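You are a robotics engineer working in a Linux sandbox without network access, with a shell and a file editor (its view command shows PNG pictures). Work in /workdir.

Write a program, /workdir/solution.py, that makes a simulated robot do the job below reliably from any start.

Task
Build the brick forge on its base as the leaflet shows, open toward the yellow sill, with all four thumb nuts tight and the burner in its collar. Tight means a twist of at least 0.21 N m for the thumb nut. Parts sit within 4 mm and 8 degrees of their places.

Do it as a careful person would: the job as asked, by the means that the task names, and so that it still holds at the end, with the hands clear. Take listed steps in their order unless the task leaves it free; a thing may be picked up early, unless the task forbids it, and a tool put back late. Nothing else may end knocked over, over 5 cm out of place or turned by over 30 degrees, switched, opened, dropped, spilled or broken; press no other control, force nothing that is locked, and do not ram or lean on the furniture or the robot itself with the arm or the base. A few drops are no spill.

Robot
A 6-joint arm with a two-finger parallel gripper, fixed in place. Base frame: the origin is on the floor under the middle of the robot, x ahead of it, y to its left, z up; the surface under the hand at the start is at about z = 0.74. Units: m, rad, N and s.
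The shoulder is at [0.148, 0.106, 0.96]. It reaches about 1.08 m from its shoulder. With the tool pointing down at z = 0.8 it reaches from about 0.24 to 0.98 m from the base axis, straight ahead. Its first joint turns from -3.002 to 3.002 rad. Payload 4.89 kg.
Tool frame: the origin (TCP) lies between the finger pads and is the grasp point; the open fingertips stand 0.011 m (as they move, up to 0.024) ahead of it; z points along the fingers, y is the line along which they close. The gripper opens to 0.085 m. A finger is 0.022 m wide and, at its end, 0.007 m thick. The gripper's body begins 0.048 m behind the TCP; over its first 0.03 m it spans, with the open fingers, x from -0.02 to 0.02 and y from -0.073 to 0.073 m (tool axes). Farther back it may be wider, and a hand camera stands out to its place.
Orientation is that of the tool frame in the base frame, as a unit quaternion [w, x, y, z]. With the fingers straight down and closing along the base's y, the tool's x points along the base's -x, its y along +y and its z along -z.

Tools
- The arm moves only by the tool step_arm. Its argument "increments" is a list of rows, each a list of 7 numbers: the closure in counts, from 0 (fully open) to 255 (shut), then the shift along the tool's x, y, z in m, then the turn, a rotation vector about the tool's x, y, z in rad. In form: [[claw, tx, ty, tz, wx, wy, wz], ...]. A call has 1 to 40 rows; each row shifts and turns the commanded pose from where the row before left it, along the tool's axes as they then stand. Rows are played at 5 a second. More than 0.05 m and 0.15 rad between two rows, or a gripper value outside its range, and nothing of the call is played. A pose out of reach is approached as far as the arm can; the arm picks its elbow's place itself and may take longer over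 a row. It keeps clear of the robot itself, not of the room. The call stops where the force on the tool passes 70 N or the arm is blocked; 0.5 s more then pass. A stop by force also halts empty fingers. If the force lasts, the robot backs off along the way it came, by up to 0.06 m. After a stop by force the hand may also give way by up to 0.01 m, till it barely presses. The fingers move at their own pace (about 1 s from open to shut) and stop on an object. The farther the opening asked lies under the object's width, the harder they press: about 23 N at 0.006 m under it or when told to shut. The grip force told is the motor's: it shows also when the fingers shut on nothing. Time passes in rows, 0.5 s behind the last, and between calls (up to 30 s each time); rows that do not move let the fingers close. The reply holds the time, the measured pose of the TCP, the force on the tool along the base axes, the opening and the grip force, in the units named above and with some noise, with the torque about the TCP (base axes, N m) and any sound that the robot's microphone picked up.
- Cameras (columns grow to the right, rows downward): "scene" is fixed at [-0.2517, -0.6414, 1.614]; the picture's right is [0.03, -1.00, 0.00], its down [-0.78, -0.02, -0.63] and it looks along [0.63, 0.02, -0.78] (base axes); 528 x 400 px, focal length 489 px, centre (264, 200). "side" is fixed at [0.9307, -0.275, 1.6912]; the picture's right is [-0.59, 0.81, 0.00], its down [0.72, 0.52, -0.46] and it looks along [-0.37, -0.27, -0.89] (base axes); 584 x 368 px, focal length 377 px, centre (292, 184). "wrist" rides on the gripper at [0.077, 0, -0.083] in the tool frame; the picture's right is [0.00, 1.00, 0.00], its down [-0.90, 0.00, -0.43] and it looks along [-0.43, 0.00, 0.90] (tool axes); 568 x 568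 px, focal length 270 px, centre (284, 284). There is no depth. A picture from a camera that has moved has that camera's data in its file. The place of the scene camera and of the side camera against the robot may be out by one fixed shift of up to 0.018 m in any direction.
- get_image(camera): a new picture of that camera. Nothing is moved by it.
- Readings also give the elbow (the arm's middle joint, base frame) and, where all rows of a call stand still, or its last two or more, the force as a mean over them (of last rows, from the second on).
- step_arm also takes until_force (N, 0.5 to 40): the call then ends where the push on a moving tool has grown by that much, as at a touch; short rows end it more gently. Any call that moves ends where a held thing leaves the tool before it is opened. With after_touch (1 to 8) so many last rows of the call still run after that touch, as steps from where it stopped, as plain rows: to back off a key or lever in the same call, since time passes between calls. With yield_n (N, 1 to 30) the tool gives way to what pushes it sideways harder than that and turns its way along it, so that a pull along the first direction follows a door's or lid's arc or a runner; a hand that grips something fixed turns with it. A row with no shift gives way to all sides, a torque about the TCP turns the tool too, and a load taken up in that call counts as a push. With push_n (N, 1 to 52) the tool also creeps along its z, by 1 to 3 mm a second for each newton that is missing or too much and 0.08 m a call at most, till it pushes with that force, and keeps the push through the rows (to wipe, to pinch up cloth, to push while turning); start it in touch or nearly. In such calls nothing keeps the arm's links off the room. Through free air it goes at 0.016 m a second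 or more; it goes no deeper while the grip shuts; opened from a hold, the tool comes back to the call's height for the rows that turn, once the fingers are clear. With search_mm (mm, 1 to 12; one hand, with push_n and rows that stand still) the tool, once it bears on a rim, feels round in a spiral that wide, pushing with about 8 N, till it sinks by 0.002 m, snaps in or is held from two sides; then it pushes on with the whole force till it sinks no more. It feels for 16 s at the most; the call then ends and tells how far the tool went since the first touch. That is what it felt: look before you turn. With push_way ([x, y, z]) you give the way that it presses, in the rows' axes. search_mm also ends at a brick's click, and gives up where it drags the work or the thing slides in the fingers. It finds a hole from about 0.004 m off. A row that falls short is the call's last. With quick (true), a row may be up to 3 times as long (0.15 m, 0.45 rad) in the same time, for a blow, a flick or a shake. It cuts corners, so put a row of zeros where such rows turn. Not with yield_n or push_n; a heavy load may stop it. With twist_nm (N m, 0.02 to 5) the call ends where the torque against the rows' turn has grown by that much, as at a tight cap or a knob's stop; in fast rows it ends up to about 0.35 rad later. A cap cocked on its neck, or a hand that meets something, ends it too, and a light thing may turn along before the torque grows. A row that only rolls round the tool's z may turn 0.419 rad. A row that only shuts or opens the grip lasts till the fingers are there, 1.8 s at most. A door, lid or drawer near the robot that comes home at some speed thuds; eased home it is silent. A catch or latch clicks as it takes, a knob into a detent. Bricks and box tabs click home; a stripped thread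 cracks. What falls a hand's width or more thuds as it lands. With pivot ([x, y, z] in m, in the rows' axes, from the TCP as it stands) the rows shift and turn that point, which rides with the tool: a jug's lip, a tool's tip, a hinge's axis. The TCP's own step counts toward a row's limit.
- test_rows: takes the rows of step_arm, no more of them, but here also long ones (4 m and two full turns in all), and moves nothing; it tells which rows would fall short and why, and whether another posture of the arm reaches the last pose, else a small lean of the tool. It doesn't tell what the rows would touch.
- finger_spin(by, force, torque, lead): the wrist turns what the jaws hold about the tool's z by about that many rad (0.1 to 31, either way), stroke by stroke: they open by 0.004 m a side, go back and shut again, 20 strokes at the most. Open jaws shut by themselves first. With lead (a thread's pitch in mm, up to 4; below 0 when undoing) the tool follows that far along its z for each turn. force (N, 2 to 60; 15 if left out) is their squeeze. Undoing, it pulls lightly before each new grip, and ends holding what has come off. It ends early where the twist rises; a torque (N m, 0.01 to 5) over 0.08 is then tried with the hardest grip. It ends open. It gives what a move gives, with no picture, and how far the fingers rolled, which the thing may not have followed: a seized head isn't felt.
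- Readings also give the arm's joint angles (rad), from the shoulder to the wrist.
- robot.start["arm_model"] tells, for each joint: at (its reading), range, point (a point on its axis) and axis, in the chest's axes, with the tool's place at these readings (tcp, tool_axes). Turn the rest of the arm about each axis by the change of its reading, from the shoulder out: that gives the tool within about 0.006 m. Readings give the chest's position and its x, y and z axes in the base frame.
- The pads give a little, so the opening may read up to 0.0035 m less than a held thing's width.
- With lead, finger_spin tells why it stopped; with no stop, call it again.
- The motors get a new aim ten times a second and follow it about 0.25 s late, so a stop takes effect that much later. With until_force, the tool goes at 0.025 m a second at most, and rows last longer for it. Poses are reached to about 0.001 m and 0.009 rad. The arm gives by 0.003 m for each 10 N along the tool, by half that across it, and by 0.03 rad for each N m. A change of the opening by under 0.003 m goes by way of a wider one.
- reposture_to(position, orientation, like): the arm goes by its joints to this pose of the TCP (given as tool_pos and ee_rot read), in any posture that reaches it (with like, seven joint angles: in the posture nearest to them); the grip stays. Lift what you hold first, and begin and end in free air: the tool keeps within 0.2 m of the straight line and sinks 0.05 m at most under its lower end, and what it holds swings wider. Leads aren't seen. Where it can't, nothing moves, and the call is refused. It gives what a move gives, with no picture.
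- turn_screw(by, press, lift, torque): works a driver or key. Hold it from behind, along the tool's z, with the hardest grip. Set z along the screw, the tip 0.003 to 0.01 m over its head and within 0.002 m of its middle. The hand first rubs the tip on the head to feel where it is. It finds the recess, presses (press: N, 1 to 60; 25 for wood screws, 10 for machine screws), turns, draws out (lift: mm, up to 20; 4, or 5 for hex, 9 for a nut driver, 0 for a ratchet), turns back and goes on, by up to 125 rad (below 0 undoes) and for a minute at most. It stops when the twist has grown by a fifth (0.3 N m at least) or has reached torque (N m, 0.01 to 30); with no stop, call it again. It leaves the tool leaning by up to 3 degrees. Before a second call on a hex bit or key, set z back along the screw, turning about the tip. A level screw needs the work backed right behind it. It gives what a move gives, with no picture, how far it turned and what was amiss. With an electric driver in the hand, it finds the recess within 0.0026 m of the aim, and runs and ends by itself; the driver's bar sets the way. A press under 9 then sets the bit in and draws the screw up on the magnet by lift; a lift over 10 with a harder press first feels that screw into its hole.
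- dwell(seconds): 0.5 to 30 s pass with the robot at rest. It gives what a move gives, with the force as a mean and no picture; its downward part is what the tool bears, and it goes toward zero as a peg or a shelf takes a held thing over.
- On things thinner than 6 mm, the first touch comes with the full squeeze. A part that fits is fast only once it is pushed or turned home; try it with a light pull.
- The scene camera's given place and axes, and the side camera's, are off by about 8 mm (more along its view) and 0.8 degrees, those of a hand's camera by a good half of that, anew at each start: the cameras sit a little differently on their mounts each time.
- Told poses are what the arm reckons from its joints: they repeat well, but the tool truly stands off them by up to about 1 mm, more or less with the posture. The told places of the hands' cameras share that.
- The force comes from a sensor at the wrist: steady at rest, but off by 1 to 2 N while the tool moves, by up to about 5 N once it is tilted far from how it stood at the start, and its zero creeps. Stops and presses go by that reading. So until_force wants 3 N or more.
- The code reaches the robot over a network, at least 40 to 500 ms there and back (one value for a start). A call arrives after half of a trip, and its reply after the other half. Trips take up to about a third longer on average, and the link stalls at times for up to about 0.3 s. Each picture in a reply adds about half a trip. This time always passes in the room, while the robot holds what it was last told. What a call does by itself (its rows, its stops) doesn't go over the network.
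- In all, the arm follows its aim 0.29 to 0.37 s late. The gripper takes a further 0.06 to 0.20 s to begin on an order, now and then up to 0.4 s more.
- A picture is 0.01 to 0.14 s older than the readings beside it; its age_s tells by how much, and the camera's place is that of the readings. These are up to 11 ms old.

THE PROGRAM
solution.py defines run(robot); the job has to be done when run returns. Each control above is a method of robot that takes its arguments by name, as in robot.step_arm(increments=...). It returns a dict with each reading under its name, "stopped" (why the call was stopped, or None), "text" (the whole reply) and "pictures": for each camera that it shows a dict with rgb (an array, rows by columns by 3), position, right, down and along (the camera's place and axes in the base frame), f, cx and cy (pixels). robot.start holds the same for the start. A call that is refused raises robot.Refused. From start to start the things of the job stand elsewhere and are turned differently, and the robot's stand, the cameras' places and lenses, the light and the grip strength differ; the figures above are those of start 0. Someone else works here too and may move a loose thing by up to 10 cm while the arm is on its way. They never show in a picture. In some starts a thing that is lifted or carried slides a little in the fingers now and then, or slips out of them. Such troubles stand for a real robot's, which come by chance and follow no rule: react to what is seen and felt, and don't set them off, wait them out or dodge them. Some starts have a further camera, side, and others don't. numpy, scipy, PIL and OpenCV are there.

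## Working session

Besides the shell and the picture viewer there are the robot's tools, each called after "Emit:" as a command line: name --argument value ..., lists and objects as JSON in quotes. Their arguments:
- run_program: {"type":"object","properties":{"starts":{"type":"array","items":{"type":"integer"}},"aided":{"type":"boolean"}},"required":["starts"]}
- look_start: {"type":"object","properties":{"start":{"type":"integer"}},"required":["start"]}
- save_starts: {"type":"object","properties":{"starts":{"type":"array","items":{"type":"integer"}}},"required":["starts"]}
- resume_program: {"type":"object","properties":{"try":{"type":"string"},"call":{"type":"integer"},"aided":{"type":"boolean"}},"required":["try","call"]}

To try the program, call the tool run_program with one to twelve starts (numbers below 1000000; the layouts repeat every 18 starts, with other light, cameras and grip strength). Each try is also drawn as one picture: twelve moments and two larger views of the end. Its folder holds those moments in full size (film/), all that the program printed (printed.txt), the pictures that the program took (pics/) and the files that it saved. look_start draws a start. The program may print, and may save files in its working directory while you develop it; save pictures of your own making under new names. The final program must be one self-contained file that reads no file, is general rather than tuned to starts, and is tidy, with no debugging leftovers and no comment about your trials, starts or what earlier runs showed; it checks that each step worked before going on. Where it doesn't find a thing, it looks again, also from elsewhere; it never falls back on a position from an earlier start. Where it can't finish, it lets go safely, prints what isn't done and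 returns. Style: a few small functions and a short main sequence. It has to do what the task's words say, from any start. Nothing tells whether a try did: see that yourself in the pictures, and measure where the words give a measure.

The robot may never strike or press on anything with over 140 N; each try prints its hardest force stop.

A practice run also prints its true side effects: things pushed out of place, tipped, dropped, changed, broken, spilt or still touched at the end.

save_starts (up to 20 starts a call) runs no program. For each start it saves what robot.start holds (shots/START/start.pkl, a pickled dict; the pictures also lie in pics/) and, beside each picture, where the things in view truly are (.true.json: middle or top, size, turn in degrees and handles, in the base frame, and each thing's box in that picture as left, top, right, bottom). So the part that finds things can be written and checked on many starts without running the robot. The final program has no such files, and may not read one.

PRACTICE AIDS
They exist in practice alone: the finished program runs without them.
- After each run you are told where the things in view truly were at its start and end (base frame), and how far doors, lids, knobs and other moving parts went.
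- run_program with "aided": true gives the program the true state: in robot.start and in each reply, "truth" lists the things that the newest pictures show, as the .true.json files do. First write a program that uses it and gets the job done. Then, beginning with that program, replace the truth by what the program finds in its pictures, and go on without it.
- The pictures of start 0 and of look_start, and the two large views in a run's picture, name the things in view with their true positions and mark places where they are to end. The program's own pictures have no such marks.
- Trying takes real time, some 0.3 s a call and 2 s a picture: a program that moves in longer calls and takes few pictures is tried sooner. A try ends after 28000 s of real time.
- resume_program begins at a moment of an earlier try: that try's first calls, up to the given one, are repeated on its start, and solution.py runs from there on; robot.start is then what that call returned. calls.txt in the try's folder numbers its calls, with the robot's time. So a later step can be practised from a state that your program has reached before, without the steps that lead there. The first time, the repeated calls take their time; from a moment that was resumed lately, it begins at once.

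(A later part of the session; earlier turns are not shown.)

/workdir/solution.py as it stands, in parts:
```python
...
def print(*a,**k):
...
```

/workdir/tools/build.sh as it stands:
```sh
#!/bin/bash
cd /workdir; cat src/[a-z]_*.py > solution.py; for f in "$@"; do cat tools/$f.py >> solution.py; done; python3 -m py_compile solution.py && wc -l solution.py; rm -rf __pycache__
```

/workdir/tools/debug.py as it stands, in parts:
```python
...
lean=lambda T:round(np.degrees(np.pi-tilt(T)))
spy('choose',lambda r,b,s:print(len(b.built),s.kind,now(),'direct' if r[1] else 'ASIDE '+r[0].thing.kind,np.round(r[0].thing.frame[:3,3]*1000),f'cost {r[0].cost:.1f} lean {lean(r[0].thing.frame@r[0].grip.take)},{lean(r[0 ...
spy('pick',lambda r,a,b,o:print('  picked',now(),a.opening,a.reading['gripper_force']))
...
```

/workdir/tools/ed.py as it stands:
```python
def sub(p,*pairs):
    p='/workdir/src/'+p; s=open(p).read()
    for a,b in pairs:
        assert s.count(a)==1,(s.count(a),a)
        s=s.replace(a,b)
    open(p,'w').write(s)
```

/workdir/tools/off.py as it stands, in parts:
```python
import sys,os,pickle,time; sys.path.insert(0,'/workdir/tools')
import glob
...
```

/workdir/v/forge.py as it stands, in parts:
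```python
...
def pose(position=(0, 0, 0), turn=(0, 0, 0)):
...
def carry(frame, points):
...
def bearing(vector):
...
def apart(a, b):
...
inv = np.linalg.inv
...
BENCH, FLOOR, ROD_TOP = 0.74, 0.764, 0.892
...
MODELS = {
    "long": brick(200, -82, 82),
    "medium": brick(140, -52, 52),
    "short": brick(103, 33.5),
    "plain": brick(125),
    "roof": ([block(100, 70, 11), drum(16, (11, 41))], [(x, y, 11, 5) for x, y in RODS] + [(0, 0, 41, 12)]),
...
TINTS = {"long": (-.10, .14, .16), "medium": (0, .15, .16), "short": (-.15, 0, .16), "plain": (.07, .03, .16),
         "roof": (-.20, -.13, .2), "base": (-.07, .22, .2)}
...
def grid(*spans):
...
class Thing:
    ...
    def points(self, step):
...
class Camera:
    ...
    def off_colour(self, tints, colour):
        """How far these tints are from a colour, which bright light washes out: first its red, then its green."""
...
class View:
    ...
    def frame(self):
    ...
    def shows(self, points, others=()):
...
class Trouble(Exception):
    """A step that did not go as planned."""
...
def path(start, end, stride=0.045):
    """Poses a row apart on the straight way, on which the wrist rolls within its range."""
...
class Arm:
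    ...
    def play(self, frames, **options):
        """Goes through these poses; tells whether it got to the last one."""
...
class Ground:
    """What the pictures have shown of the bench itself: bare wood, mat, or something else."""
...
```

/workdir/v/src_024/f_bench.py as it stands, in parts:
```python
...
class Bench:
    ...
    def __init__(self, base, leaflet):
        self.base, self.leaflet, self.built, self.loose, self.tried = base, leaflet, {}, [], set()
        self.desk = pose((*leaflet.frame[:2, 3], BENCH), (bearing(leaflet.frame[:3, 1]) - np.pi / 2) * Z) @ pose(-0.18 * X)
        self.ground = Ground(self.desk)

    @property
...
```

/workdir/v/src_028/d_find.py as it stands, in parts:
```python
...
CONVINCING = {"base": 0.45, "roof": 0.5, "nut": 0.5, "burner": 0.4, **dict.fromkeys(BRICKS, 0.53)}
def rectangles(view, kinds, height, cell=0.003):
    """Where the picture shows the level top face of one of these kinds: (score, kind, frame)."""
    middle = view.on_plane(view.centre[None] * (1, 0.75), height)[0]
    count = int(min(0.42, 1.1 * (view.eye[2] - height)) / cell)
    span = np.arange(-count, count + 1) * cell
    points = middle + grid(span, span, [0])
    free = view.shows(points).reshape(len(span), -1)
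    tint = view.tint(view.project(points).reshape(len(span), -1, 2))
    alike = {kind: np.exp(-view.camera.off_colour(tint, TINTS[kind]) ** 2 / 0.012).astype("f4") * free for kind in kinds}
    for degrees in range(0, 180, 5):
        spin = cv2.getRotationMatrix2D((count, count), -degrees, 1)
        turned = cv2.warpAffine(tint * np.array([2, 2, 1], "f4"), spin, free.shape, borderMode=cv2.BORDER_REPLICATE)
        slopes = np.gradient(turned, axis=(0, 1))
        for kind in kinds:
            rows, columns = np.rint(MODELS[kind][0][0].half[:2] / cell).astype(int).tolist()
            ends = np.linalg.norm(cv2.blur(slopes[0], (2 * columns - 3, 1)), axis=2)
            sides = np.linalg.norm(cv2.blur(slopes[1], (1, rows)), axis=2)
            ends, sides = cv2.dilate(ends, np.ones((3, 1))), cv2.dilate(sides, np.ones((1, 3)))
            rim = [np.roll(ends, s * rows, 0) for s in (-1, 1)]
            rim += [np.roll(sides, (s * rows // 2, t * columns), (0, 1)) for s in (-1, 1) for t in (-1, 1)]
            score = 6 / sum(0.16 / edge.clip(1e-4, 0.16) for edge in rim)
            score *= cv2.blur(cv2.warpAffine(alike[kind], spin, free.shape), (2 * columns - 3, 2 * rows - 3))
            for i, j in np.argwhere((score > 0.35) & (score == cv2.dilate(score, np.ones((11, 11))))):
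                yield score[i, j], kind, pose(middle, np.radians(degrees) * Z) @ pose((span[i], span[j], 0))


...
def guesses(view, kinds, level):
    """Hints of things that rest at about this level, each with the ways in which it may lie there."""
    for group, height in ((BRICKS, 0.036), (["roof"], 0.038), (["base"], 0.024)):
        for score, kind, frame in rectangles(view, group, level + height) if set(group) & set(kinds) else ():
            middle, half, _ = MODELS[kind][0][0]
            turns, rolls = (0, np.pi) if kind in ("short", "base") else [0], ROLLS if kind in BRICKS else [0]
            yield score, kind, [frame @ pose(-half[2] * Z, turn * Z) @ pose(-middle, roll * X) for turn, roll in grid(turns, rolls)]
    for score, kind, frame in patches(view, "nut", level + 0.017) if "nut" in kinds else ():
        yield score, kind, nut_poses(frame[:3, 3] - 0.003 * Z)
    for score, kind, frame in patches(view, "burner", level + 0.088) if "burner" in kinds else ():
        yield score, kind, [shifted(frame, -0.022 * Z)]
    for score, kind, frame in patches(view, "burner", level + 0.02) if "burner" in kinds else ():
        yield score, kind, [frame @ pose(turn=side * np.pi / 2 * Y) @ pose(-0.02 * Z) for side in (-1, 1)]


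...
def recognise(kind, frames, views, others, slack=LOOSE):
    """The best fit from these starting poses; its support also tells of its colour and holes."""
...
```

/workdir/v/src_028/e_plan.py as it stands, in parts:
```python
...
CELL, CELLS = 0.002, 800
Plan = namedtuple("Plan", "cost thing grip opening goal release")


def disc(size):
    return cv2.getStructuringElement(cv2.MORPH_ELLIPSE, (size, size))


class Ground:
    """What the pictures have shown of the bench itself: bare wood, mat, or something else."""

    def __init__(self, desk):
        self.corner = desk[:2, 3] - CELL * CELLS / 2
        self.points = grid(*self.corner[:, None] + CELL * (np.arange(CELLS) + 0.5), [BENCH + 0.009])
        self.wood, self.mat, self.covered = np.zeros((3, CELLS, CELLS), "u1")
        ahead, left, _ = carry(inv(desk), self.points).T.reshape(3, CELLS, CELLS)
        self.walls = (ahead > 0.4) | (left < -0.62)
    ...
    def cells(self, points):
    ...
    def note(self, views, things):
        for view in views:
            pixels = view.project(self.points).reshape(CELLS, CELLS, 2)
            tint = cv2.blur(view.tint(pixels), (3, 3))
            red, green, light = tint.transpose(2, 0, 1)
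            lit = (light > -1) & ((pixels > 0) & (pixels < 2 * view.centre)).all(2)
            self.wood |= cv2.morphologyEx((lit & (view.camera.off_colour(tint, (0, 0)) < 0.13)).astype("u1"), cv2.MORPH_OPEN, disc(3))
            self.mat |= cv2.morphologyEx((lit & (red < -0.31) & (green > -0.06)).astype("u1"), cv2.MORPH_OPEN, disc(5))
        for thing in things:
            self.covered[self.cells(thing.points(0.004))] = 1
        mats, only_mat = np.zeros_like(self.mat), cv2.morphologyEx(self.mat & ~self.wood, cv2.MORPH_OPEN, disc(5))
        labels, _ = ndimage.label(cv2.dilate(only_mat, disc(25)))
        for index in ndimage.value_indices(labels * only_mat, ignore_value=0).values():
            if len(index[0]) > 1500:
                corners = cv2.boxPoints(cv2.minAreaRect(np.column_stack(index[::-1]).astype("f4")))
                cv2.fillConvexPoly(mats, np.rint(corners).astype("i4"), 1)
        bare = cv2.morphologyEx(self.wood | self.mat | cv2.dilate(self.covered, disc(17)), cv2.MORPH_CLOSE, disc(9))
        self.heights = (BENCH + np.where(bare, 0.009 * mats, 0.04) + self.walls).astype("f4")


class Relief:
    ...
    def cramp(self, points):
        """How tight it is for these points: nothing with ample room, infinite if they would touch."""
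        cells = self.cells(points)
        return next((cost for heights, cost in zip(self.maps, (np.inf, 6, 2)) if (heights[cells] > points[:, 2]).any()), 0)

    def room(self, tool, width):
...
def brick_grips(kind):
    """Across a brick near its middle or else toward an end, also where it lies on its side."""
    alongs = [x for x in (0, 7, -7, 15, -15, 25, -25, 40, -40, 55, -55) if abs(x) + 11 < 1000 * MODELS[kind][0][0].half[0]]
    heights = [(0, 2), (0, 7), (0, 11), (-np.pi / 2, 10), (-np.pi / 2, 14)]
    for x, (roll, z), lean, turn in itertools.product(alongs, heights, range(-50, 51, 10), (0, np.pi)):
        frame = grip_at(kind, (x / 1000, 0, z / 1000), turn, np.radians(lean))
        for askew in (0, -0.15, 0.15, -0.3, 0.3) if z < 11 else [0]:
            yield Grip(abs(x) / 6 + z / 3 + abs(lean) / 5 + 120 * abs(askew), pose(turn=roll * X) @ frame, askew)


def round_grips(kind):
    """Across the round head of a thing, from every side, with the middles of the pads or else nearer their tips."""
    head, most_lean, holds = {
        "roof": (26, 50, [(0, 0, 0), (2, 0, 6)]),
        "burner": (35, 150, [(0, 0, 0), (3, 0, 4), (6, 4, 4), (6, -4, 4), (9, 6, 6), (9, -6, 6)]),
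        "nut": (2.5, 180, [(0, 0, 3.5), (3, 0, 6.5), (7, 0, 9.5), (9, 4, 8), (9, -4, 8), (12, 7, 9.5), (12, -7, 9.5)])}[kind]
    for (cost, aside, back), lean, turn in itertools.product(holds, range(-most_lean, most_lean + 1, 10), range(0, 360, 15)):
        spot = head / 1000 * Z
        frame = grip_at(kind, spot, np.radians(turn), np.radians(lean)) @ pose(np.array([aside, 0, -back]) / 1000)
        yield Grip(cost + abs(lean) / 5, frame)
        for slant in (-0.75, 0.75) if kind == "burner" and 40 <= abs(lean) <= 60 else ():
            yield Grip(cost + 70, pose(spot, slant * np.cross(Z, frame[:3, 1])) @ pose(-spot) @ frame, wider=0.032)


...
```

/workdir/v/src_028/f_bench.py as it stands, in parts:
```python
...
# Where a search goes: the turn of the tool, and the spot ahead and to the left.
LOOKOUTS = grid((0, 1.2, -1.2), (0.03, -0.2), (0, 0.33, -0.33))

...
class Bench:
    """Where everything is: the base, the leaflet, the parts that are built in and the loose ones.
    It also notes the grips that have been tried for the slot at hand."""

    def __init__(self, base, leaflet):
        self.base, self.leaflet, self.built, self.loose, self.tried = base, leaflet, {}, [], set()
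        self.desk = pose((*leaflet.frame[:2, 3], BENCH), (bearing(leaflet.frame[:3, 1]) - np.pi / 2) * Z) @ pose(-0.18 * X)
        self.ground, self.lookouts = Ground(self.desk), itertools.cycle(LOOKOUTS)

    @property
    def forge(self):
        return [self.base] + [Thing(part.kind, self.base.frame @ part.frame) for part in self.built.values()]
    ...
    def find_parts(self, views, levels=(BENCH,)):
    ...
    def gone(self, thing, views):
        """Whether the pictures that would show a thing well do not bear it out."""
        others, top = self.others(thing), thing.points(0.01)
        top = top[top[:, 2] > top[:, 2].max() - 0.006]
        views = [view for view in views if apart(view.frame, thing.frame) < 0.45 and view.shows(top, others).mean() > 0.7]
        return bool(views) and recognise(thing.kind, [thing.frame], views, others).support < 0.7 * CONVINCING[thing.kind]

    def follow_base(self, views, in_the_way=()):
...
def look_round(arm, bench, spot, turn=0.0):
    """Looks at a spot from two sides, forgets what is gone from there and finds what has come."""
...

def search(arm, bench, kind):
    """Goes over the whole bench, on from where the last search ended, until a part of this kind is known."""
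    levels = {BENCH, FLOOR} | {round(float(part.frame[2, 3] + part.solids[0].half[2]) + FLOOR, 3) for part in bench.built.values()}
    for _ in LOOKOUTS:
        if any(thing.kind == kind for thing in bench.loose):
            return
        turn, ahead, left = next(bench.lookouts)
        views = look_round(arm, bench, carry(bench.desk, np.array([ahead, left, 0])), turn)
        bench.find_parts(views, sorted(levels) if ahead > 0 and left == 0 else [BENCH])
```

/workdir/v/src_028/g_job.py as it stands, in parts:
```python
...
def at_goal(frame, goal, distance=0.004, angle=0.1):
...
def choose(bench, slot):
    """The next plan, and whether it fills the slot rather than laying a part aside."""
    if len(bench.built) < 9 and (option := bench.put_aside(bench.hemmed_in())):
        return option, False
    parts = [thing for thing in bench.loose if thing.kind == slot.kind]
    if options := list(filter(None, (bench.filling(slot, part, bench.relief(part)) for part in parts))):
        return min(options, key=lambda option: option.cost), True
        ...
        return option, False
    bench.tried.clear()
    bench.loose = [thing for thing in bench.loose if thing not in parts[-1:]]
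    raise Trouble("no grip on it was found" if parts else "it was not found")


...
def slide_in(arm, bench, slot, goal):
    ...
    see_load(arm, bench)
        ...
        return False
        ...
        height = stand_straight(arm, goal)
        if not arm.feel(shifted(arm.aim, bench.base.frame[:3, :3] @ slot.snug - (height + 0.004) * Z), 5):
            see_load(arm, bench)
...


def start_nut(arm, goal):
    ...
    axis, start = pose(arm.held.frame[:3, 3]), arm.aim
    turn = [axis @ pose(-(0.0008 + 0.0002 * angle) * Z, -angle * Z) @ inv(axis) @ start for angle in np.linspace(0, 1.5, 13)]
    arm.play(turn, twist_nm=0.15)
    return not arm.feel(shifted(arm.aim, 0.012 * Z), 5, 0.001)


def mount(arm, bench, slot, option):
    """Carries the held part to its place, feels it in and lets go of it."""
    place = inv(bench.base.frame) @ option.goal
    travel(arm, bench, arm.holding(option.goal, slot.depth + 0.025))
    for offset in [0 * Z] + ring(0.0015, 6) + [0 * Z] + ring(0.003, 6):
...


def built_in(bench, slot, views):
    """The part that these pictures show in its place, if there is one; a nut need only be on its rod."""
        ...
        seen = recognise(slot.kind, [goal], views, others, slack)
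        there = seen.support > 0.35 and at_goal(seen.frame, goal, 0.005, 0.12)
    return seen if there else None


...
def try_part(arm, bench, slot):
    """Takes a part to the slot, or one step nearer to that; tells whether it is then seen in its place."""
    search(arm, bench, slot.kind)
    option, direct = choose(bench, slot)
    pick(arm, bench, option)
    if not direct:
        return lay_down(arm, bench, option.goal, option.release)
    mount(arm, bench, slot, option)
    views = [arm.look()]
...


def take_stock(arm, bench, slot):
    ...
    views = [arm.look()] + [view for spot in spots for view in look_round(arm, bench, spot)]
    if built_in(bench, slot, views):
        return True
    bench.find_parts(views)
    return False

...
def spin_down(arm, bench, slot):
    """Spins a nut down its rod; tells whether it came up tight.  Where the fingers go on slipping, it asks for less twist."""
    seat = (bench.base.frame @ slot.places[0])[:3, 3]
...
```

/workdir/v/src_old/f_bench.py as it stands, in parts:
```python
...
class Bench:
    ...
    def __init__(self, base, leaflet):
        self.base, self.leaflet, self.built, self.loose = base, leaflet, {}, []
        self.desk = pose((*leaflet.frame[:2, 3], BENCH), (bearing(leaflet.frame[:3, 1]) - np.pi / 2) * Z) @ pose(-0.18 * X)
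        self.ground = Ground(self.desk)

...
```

```bash
cd /workdir
cat > /tmp/e1.py <<'E'
import sys; sys.path.insert(0,'/workdir/tools')
from ed import sub
s=open('/workdir/src/f_bench.py').read()
a=s.index('def search(')
s=s[:a]+'''def search_on(arm, bench):
    """Looks for what is missing at the next spot of the search; round the base, also on top of what is built."""
    if not bench.lookouts:
        raise Trouble("none was found that can be gripped")
    turn, ahead, left = bench.lookouts.pop(0)
    tops = {round(FLOOR + part.frame[2, 3] + part.solids[0].half[2], 3) for part in bench.built.values()}
    views = look_round(arm, bench, carry(bench.desk, np.array([ahead, left, 0])), turn)
    bench.find_parts(views, [BENCH, FLOOR, *sorted(tops)] if ahead > 0 and left == 0 else [BENCH])
'''
open('/workdir/src/f_bench.py','w').write(s)
sub('f_bench.py',('''    """Where everything is: the base, the leaflet, the parts that are built in and the loose ones.
    It also notes the grips that have been tried for the slot at hand."""
''','''    """Where everything is: the base, the leaflet, the parts that are built in and the loose ones.  For the
    slot at hand it notes the grips that were tried, where to search next, and whether a part was brought to it."""
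'''),('''        self.base, self.leaflet, self.built, self.loose, self.tried = base, leaflet, {}, [], set()
''','''        self.base, self.leaflet, self.built, self.loose = base, leaflet, {}, []
        self.tried, self.lookouts, self.offered = set(), [], False
'''),('''        self.ground, self.lookouts = Ground(self.desk), itertools.cycle(LOOKOUTS)
''','''        self.ground = Ground(self.desk)
'''),('LOOKOUTS = grid((0, 1.2, -1.2), (0.03, -0.2), (0, 0.33, -0.33))','LOOKOUTS = grid((0, 1.2, -1.2, 0.6, -0.6), (0.03, -0.2), (0, 0.33, -0.33))'))
sub('g_job.py',('''    """The next plan, and whether it fills the slot rather than laying a part aside."""''','''    """The next plan, if there is one, and whether it fills the slot rather than laying a part aside."""'''),
('''    bench.tried.clear()
    bench.loose = [thing for thing in bench.loose if thing not in parts[-1:]]
    raise Trouble("no grip on it was found" if parts else "it was not found")
''','''    # A part that offers no grip may have been seen wrongly, so it has to be found anew.
    bench.tried, bench.loose = set(), [thing for thing in bench.loose if thing not in parts[-1:]]
    return None, False
'''),('''    search(arm, bench, slot.kind)
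    option, direct = choose(bench, slot)
''','''    option, direct = choose(bench, slot)
    while not option:
        search_on(arm, bench)
        option, direct = choose(bench, slot)
'''),('''    place = inv(bench.base.frame) @ option.goal
''','''    place, bench.offered = inv(bench.base.frame) @ option.goal, True
'''),('''    if built_in(bench, slot, views):
        return True
    bench.find_parts(views)''','''    if bench.offered and built_in(bench, slot, views):
        return True
    bench.find_parts(views)'''),('''    bench.tried.clear()
    for _ in range(18):''','''    bench.tried, bench.lookouts, bench.offered = set(), list(LOOKOUTS), False
    for _ in range(18):'''),('seen.support > 0.35 and at_goal(seen.frame, goal, 0.005, 0.12)','seen.support > 0.47 and at_goal(seen.frame, goal, 0.005, 0.12)'),
('(height + 0.004) * Z), 5)','(height + 0.007) * Z), 5)'))
E
python3 /tmp/e1.py; sed -i "s/spy('choose',lambda r,b,s:print(/spy('choose',lambda r,b,s:print('  NO PLAN',s.kind,now(),[np.round(t.frame[:3,3]*1000) for t in b.loose if t.kind==s.kind]) if not r[0] else print(/" tools/debug.py; grep -n "offered" src/*.py; grep -h "spin " runs/028_start*/log.txt | awk '{print $2, $8, $9}' | sed 's/[0-9.]* None.*/none/; s/[0-9.]* the.*/the/' | sort | uniq -c; grep -h -A8 -B8 'the grip missed' runs/028_start43/log.txt | cut -c1-150 | head -30
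```

```text
src/f_bench.py:53:        self.tried, self.lookouts, self.offered = set(), [], False
src/g_job.py:161:    place, bench.offered = inv(bench.base.frame) @ option.goal, True
src/g_job.py:220:    if bench.offered and built_in(bench, slot, views):
src/g_job.py:228:    bench.tried, bench.lookouts, bench.offered = set(), list(LOOKOUTS), False
     59 none
     72 the
   base True [0.1 -0.4 -0. ][-0. -0. -0.] 0.69  err[ 0.2 -0.8 -0.6] tilt 0/0
   touch 718s#414 4 [-0.1 0.1 4. ]
   touch 720s#415 6 [0. 0. 5.]
   touch 725s#417 5 [-1.3 -0.3 -11.5]
  start_nut True [-1.4 -0.3 7.4][-0.3  0.2 -86.1]
   base True [-0.5 0.3 -0. ][0.  0. -0.3] 0.54  err[ 0.8 -0.5 -0.6] tilt 0/0
  built_in [-1. -0.7 6.5][0. -0.4 -0. ] 0.96  err[-0.4 -0.2 -1.2] tilt 0/0
12 nut 728s#420 direct [ 618. -277.  748.] cost 0.0 lean 0,0 open 46,46
  TROUBLE in pick 748s#430 the grip missed
nut: the grip missed
   base True [0.3 -0. -0. ][-0.  0.  0.2] 0.67  err[ 1.1 -0.6 -0.6] tilt 0/0
  built_in None
  found nut[ 560. -287.  747.] 0.90  err[ 0.5 -0.1 -0.9] tilt 0/0
12 nut 762s#438 direct [ 560. -287.  747.] cost 0.1 lean 0,0 open 46,46
  picked 780s#447 0.0304 31.4
   load 784s#449 [0.9 0.7 0.4][-1.2 1.6 -0. ] 0.93 z 926.2  err[ 0.6 -0.6 -0.8] tilt 2/0
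   base True [0. -0. -0.][0. 0. 0.] 0.56  err[ 1.1 -0.6 -0.6] tilt 0/0
   load 786s#451 [-0.3 -0.4 0.1][0.2 -0.2 -0. ] 0.92 z 908.5  err[ 0.4 -1.5 -0.5] tilt 0/2
```

```bash
cd /workdir && tools/build.sh && (python3 -m pyflakes solution.py || python3 - <<'E'
import ast,re,collections
s=open('solution.py').read(); t=ast.parse(s)
names=[n.name for n in ast.walk(t) if isinstance(n,(ast.FunctionDef,ast.ClassDef))]+[x.id for n in t.body if isinstance(n,ast.Assign) for x in ast.walk(n.targets[0]) if isinstance(x,ast.Name)]
print([n for n in names if len(re.findall(r'\b'+n+r'\b',s))<2])
for f in ast.walk(t):
    if isinstance(f,ast.FunctionDef):
        st={x.id for x in ast.walk(f) if isinstance(x,ast.Name) and isinstance(x.ctx,ast.Store)}|{a.arg for a in f.args.args}
        ld={x.id for x in ast.walk(f) if isinstance(x,ast.Name) and isinstance(x.ctx,ast.Load)}
        if st-ld-{'_','self'}: print(f.name,st-ld-{'_','self'})
print(sorted(((f.end_lineno-f.lineno+1,f.name) for f in ast.walk(t) if isinstance(f,ast.FunctionDef)),reverse=True)[:12])
E
); awk 'length>120{print FILENAME": "FNR": "length}' src/*.py
```

```text
1300 solution.py
['run']
[(27, 'pick'), (27, 'edges'), (26, 'discover'), (26, 'camera_mount'), (24, 'rectangles'), (23, 'likeness'), (22, 'edge_misses'), (18, 'plan'), (18, 'note'), (18, 'fit'), (17, 'run'), (17, 'recognise')]
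src/d_find.py: 20: 121
src/d_find.py: 60: 132
src/e_plan.py: 32: 134
src/e_plan.py: 59: 123
src/e_plan.py: 96: 123
src/e_plan.py: 109: 125
src/e_plan.py: 110: 125
src/f_bench.py: 54: 123
src/f_bench.py: 88: 122
src/f_bench.py: 89: 121
src/g_job.py: 154: 125
src/g_job.py: 237: 126
python3.13: No module named pyflakes
```

```bash
cd /workdir && cat > /tmp/e1.py <<'E'
import sys; sys.path.insert(0,'/workdir/tools')
from ed import sub
sub('d_find.py',('''    alike = {kind: np.exp(-view.camera.off_colour(tint, TINTS[kind]) ** 2 / 0.012).astype("f4") * free for kind in kinds}
''','''    alike = {kind: np.exp(-view.camera.off_colour(tint, TINTS[kind]) ** 2 / 0.012, dtype="f4") * free for kind in kinds}
'''),('''            yield score, kind, [frame @ pose(-half[2] * Z, turn * Z) @ pose(-middle, roll * X) for turn, roll in grid(turns, rolls)]
''','''            yield score, kind, [frame @ pose(-half[2] * Z, turn * Z) @ pose(-middle, roll * X)
                                for turn, roll in grid(turns, rolls)]
'''))
sub('e_plan.py',('''            self.wood |= cv2.morphologyEx((lit & (view.camera.off_colour(tint, (0, 0)) < 0.13)).astype("u1"), cv2.MORPH_OPEN, disc(3))
            self.mat |= cv2.morphologyEx((lit & (red < -0.31) & (green > -0.06)).astype("u1"), cv2.MORPH_OPEN, disc(5))
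''','''            self.wood |= without_specks(lit & (view.camera.off_colour(tint, (0, 0)) < 0.13), 3)
            self.mat |= without_specks(lit & (red < -0.31) & (green > -0.06), 5)
'''),('cv2.morphologyEx(self.mat & ~self.wood, cv2.MORPH_OPEN, disc(5))','without_specks(self.mat & ~self.wood, 5)'),
('''class Ground:''','''def without_specks(mask, size):
    return cv2.morphologyEx(mask.astype("u1"), cv2.MORPH_OPEN, disc(size))


class Ground:'''),('''        cells = self.cells(points)
        return next((cost for heights, cost in zip(self.maps, (np.inf, 6, 2)) if (heights[cells] > points[:, 2]).any()), 0)
''','''        cells, costs = self.cells(points), zip(self.maps, (np.inf, 6, 2))
        return next((cost for heights, cost in costs if (heights[cells] > points[:, 2]).any()), 0)
'''),('''    alongs = [x for x in (0, 7, -7, 15, -15, 25, -25, 40, -40, 55, -55) if abs(x) + 11 < 1000 * MODELS[kind][0][0].half[0]]
''','''    half_length = 1000 * MODELS[kind][0][0].half[0]
    alongs = [x for x in (0, 7, -7, 15, -15, 25, -25, 40, -40, 55, -55) if abs(x) + 11 < half_length]
'''),('''    head, most_lean, holds = {
        "roof": (26, 50, [(0, 0, 0), (2, 0, 6)]),
        "burner": (35, 150, [(0, 0, 0), (3, 0, 4), (6, 4, 4), (6, -4, 4), (9, 6, 6), (9, -6, 6)]),
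        "nut": (2.5, 180, [(0, 0, 3.5), (3, 0, 6.5), (7, 0, 9.5), (9, 4, 8), (9, -4, 8), (12, 7, 9.5), (12, -7, 9.5)])}[kind]
    for (cost, aside, back), lean, turn in itertools.product(holds, range(-most_lean, most_lean + 1, 10), range(0, 360, 15)):
        spot = head / 1000 * Z
''','''    head, most_lean, holds = HEADS[kind]
    spot, leans = head / 1000 * Z, range(-most_lean, most_lean + 1, 10)
    for (cost, aside, back), lean, turn in itertools.product(holds, leans, range(0, 360, 15)):
'''),('''Plan = namedtuple("Plan", "cost thing grip opening goal release")
''','''Plan = namedtuple("Plan", "cost thing grip opening goal release")

# A round head's height (mm), the tool's greatest lean on it (degrees), and the holds: cost, mm aside, mm back.
HEADS = {
    "roof": (26, 50, [(0, 0, 0), (2, 0, 6)]),
    "burner": (35, 150, [(0, 0, 0), (3, 0, 4), (6, 4, 4), (6, -4, 4), (9, 6, 6), (9, -6, 6)]),
    "nut": (2.5, 180, [(0, 0, 3.5), (3, 0, 6.5), (7, 0, 9.5), (9, 4, 8), (9, -4, 8), (12, 7, 9.5), (12, -7, 9.5)]),
}
'''))
sub('f_bench.py',('''        self.desk = pose((*leaflet.frame[:2, 3], BENCH), (bearing(leaflet.frame[:3, 1]) - np.pi / 2) * Z) @ pose(-0.18 * X)
''','''        ahead = bearing(leaflet.frame[:3, 1]) - np.pi / 2
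        self.desk = pose((*leaflet.frame[:2, 3], BENCH), ahead * Z) @ pose(-0.18 * X)
'''),('''        views = [view for view in views if apart(view.frame, thing.frame) < 0.45 and view.shows(top, others).mean() > 0.7]
        return bool(views) and recognise(thing.kind, [thing.frame], views, others).support < 0.7 * CONVINCING[thing.kind]
''','''        near = [view for view in views if apart(view.frame, thing.frame) < 0.45]
        good = [view for view in near if view.shows(top, others).mean() > 0.7]
        return bool(good) and recognise(thing.kind, [thing.frame], good, others).support < 0.7 * CONVINCING[thing.kind]
'''))
sub('g_job.py',('''    turn = [axis @ pose(-(0.0008 + 0.0002 * angle) * Z, -angle * Z) @ inv(axis) @ start for angle in np.linspace(0, 1.5, 13)]
    arm.play(turn, twist_nm=0.15)
''','''    screw = [pose(-(0.0008 + 0.0002 * angle) * Z, -angle * Z) for angle in np.linspace(0, 1.5, 13)]
    arm.play([axis @ step @ inv(axis) @ start for step in screw], twist_nm=0.15)
'''),('''    """Spins a nut down its rod; tells whether it came up tight.  Where the fingers go on slipping, it asks for less twist."""''','''    """Spins a nut down its rod; tells whether it came up tight.  If the fingers keep slipping, it asks less twist."""'''))
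E
python3 /tmp/e1.py;  awk 'length>120{print FILENAME": "FNR": "length}' src/*.py; grep -n "TWISTS" src/*.py; cd tools; (timeout 500 python3 t45.py 1 0 1 start35 start71 > /tmp/o0 & timeout 500 python3 t14.py 1 14 17 >/tmp/o1; wait); cat /tmp/o0 /tmp/o1
```

```text
src/c_arm.py:7:TWISTS = (0.30, 0.30, 0.30, 0.27, 0.24, 0.24)
src/g_job.py:246:        for twist in TWISTS:
022_start35 84 L4.48 base 0.72   bare 1.00 missing [] false [] low []
025_start71 60 L4.34 base 0.74   bare 1.00 missing [] false [] low [('burner', 0.58)]
1 37 STAGE sho1 STAGE nut21/3,50 lon8/10,10 sho5 sho5 med2 med1 pla1 lon1 sho1 sho7/20,20 roo5/20,20 nut0 nut0 nut0 nut1/18,0 bur10/31,30
14 16 lon7/10,10 sho4 sho5 med1 med2 pla1 lon1 sho1 sho1 roo0 nut0 nut0 nut0 nut0 STAGE bur18 bur20/51,40
17 9 lon8/10,10 sho5 sho5 med1 med1 pla1 lon7 sho3/10,10 sho6/20,20 roo0 nut0 nut0 nut0 nut1 bur22/52,40
```

```bash
cd /workdir && tools/build.sh debug && mkdir -p v/src_029 && cp src/*.py v/src_029/
```

```text
1399 solution.py
```

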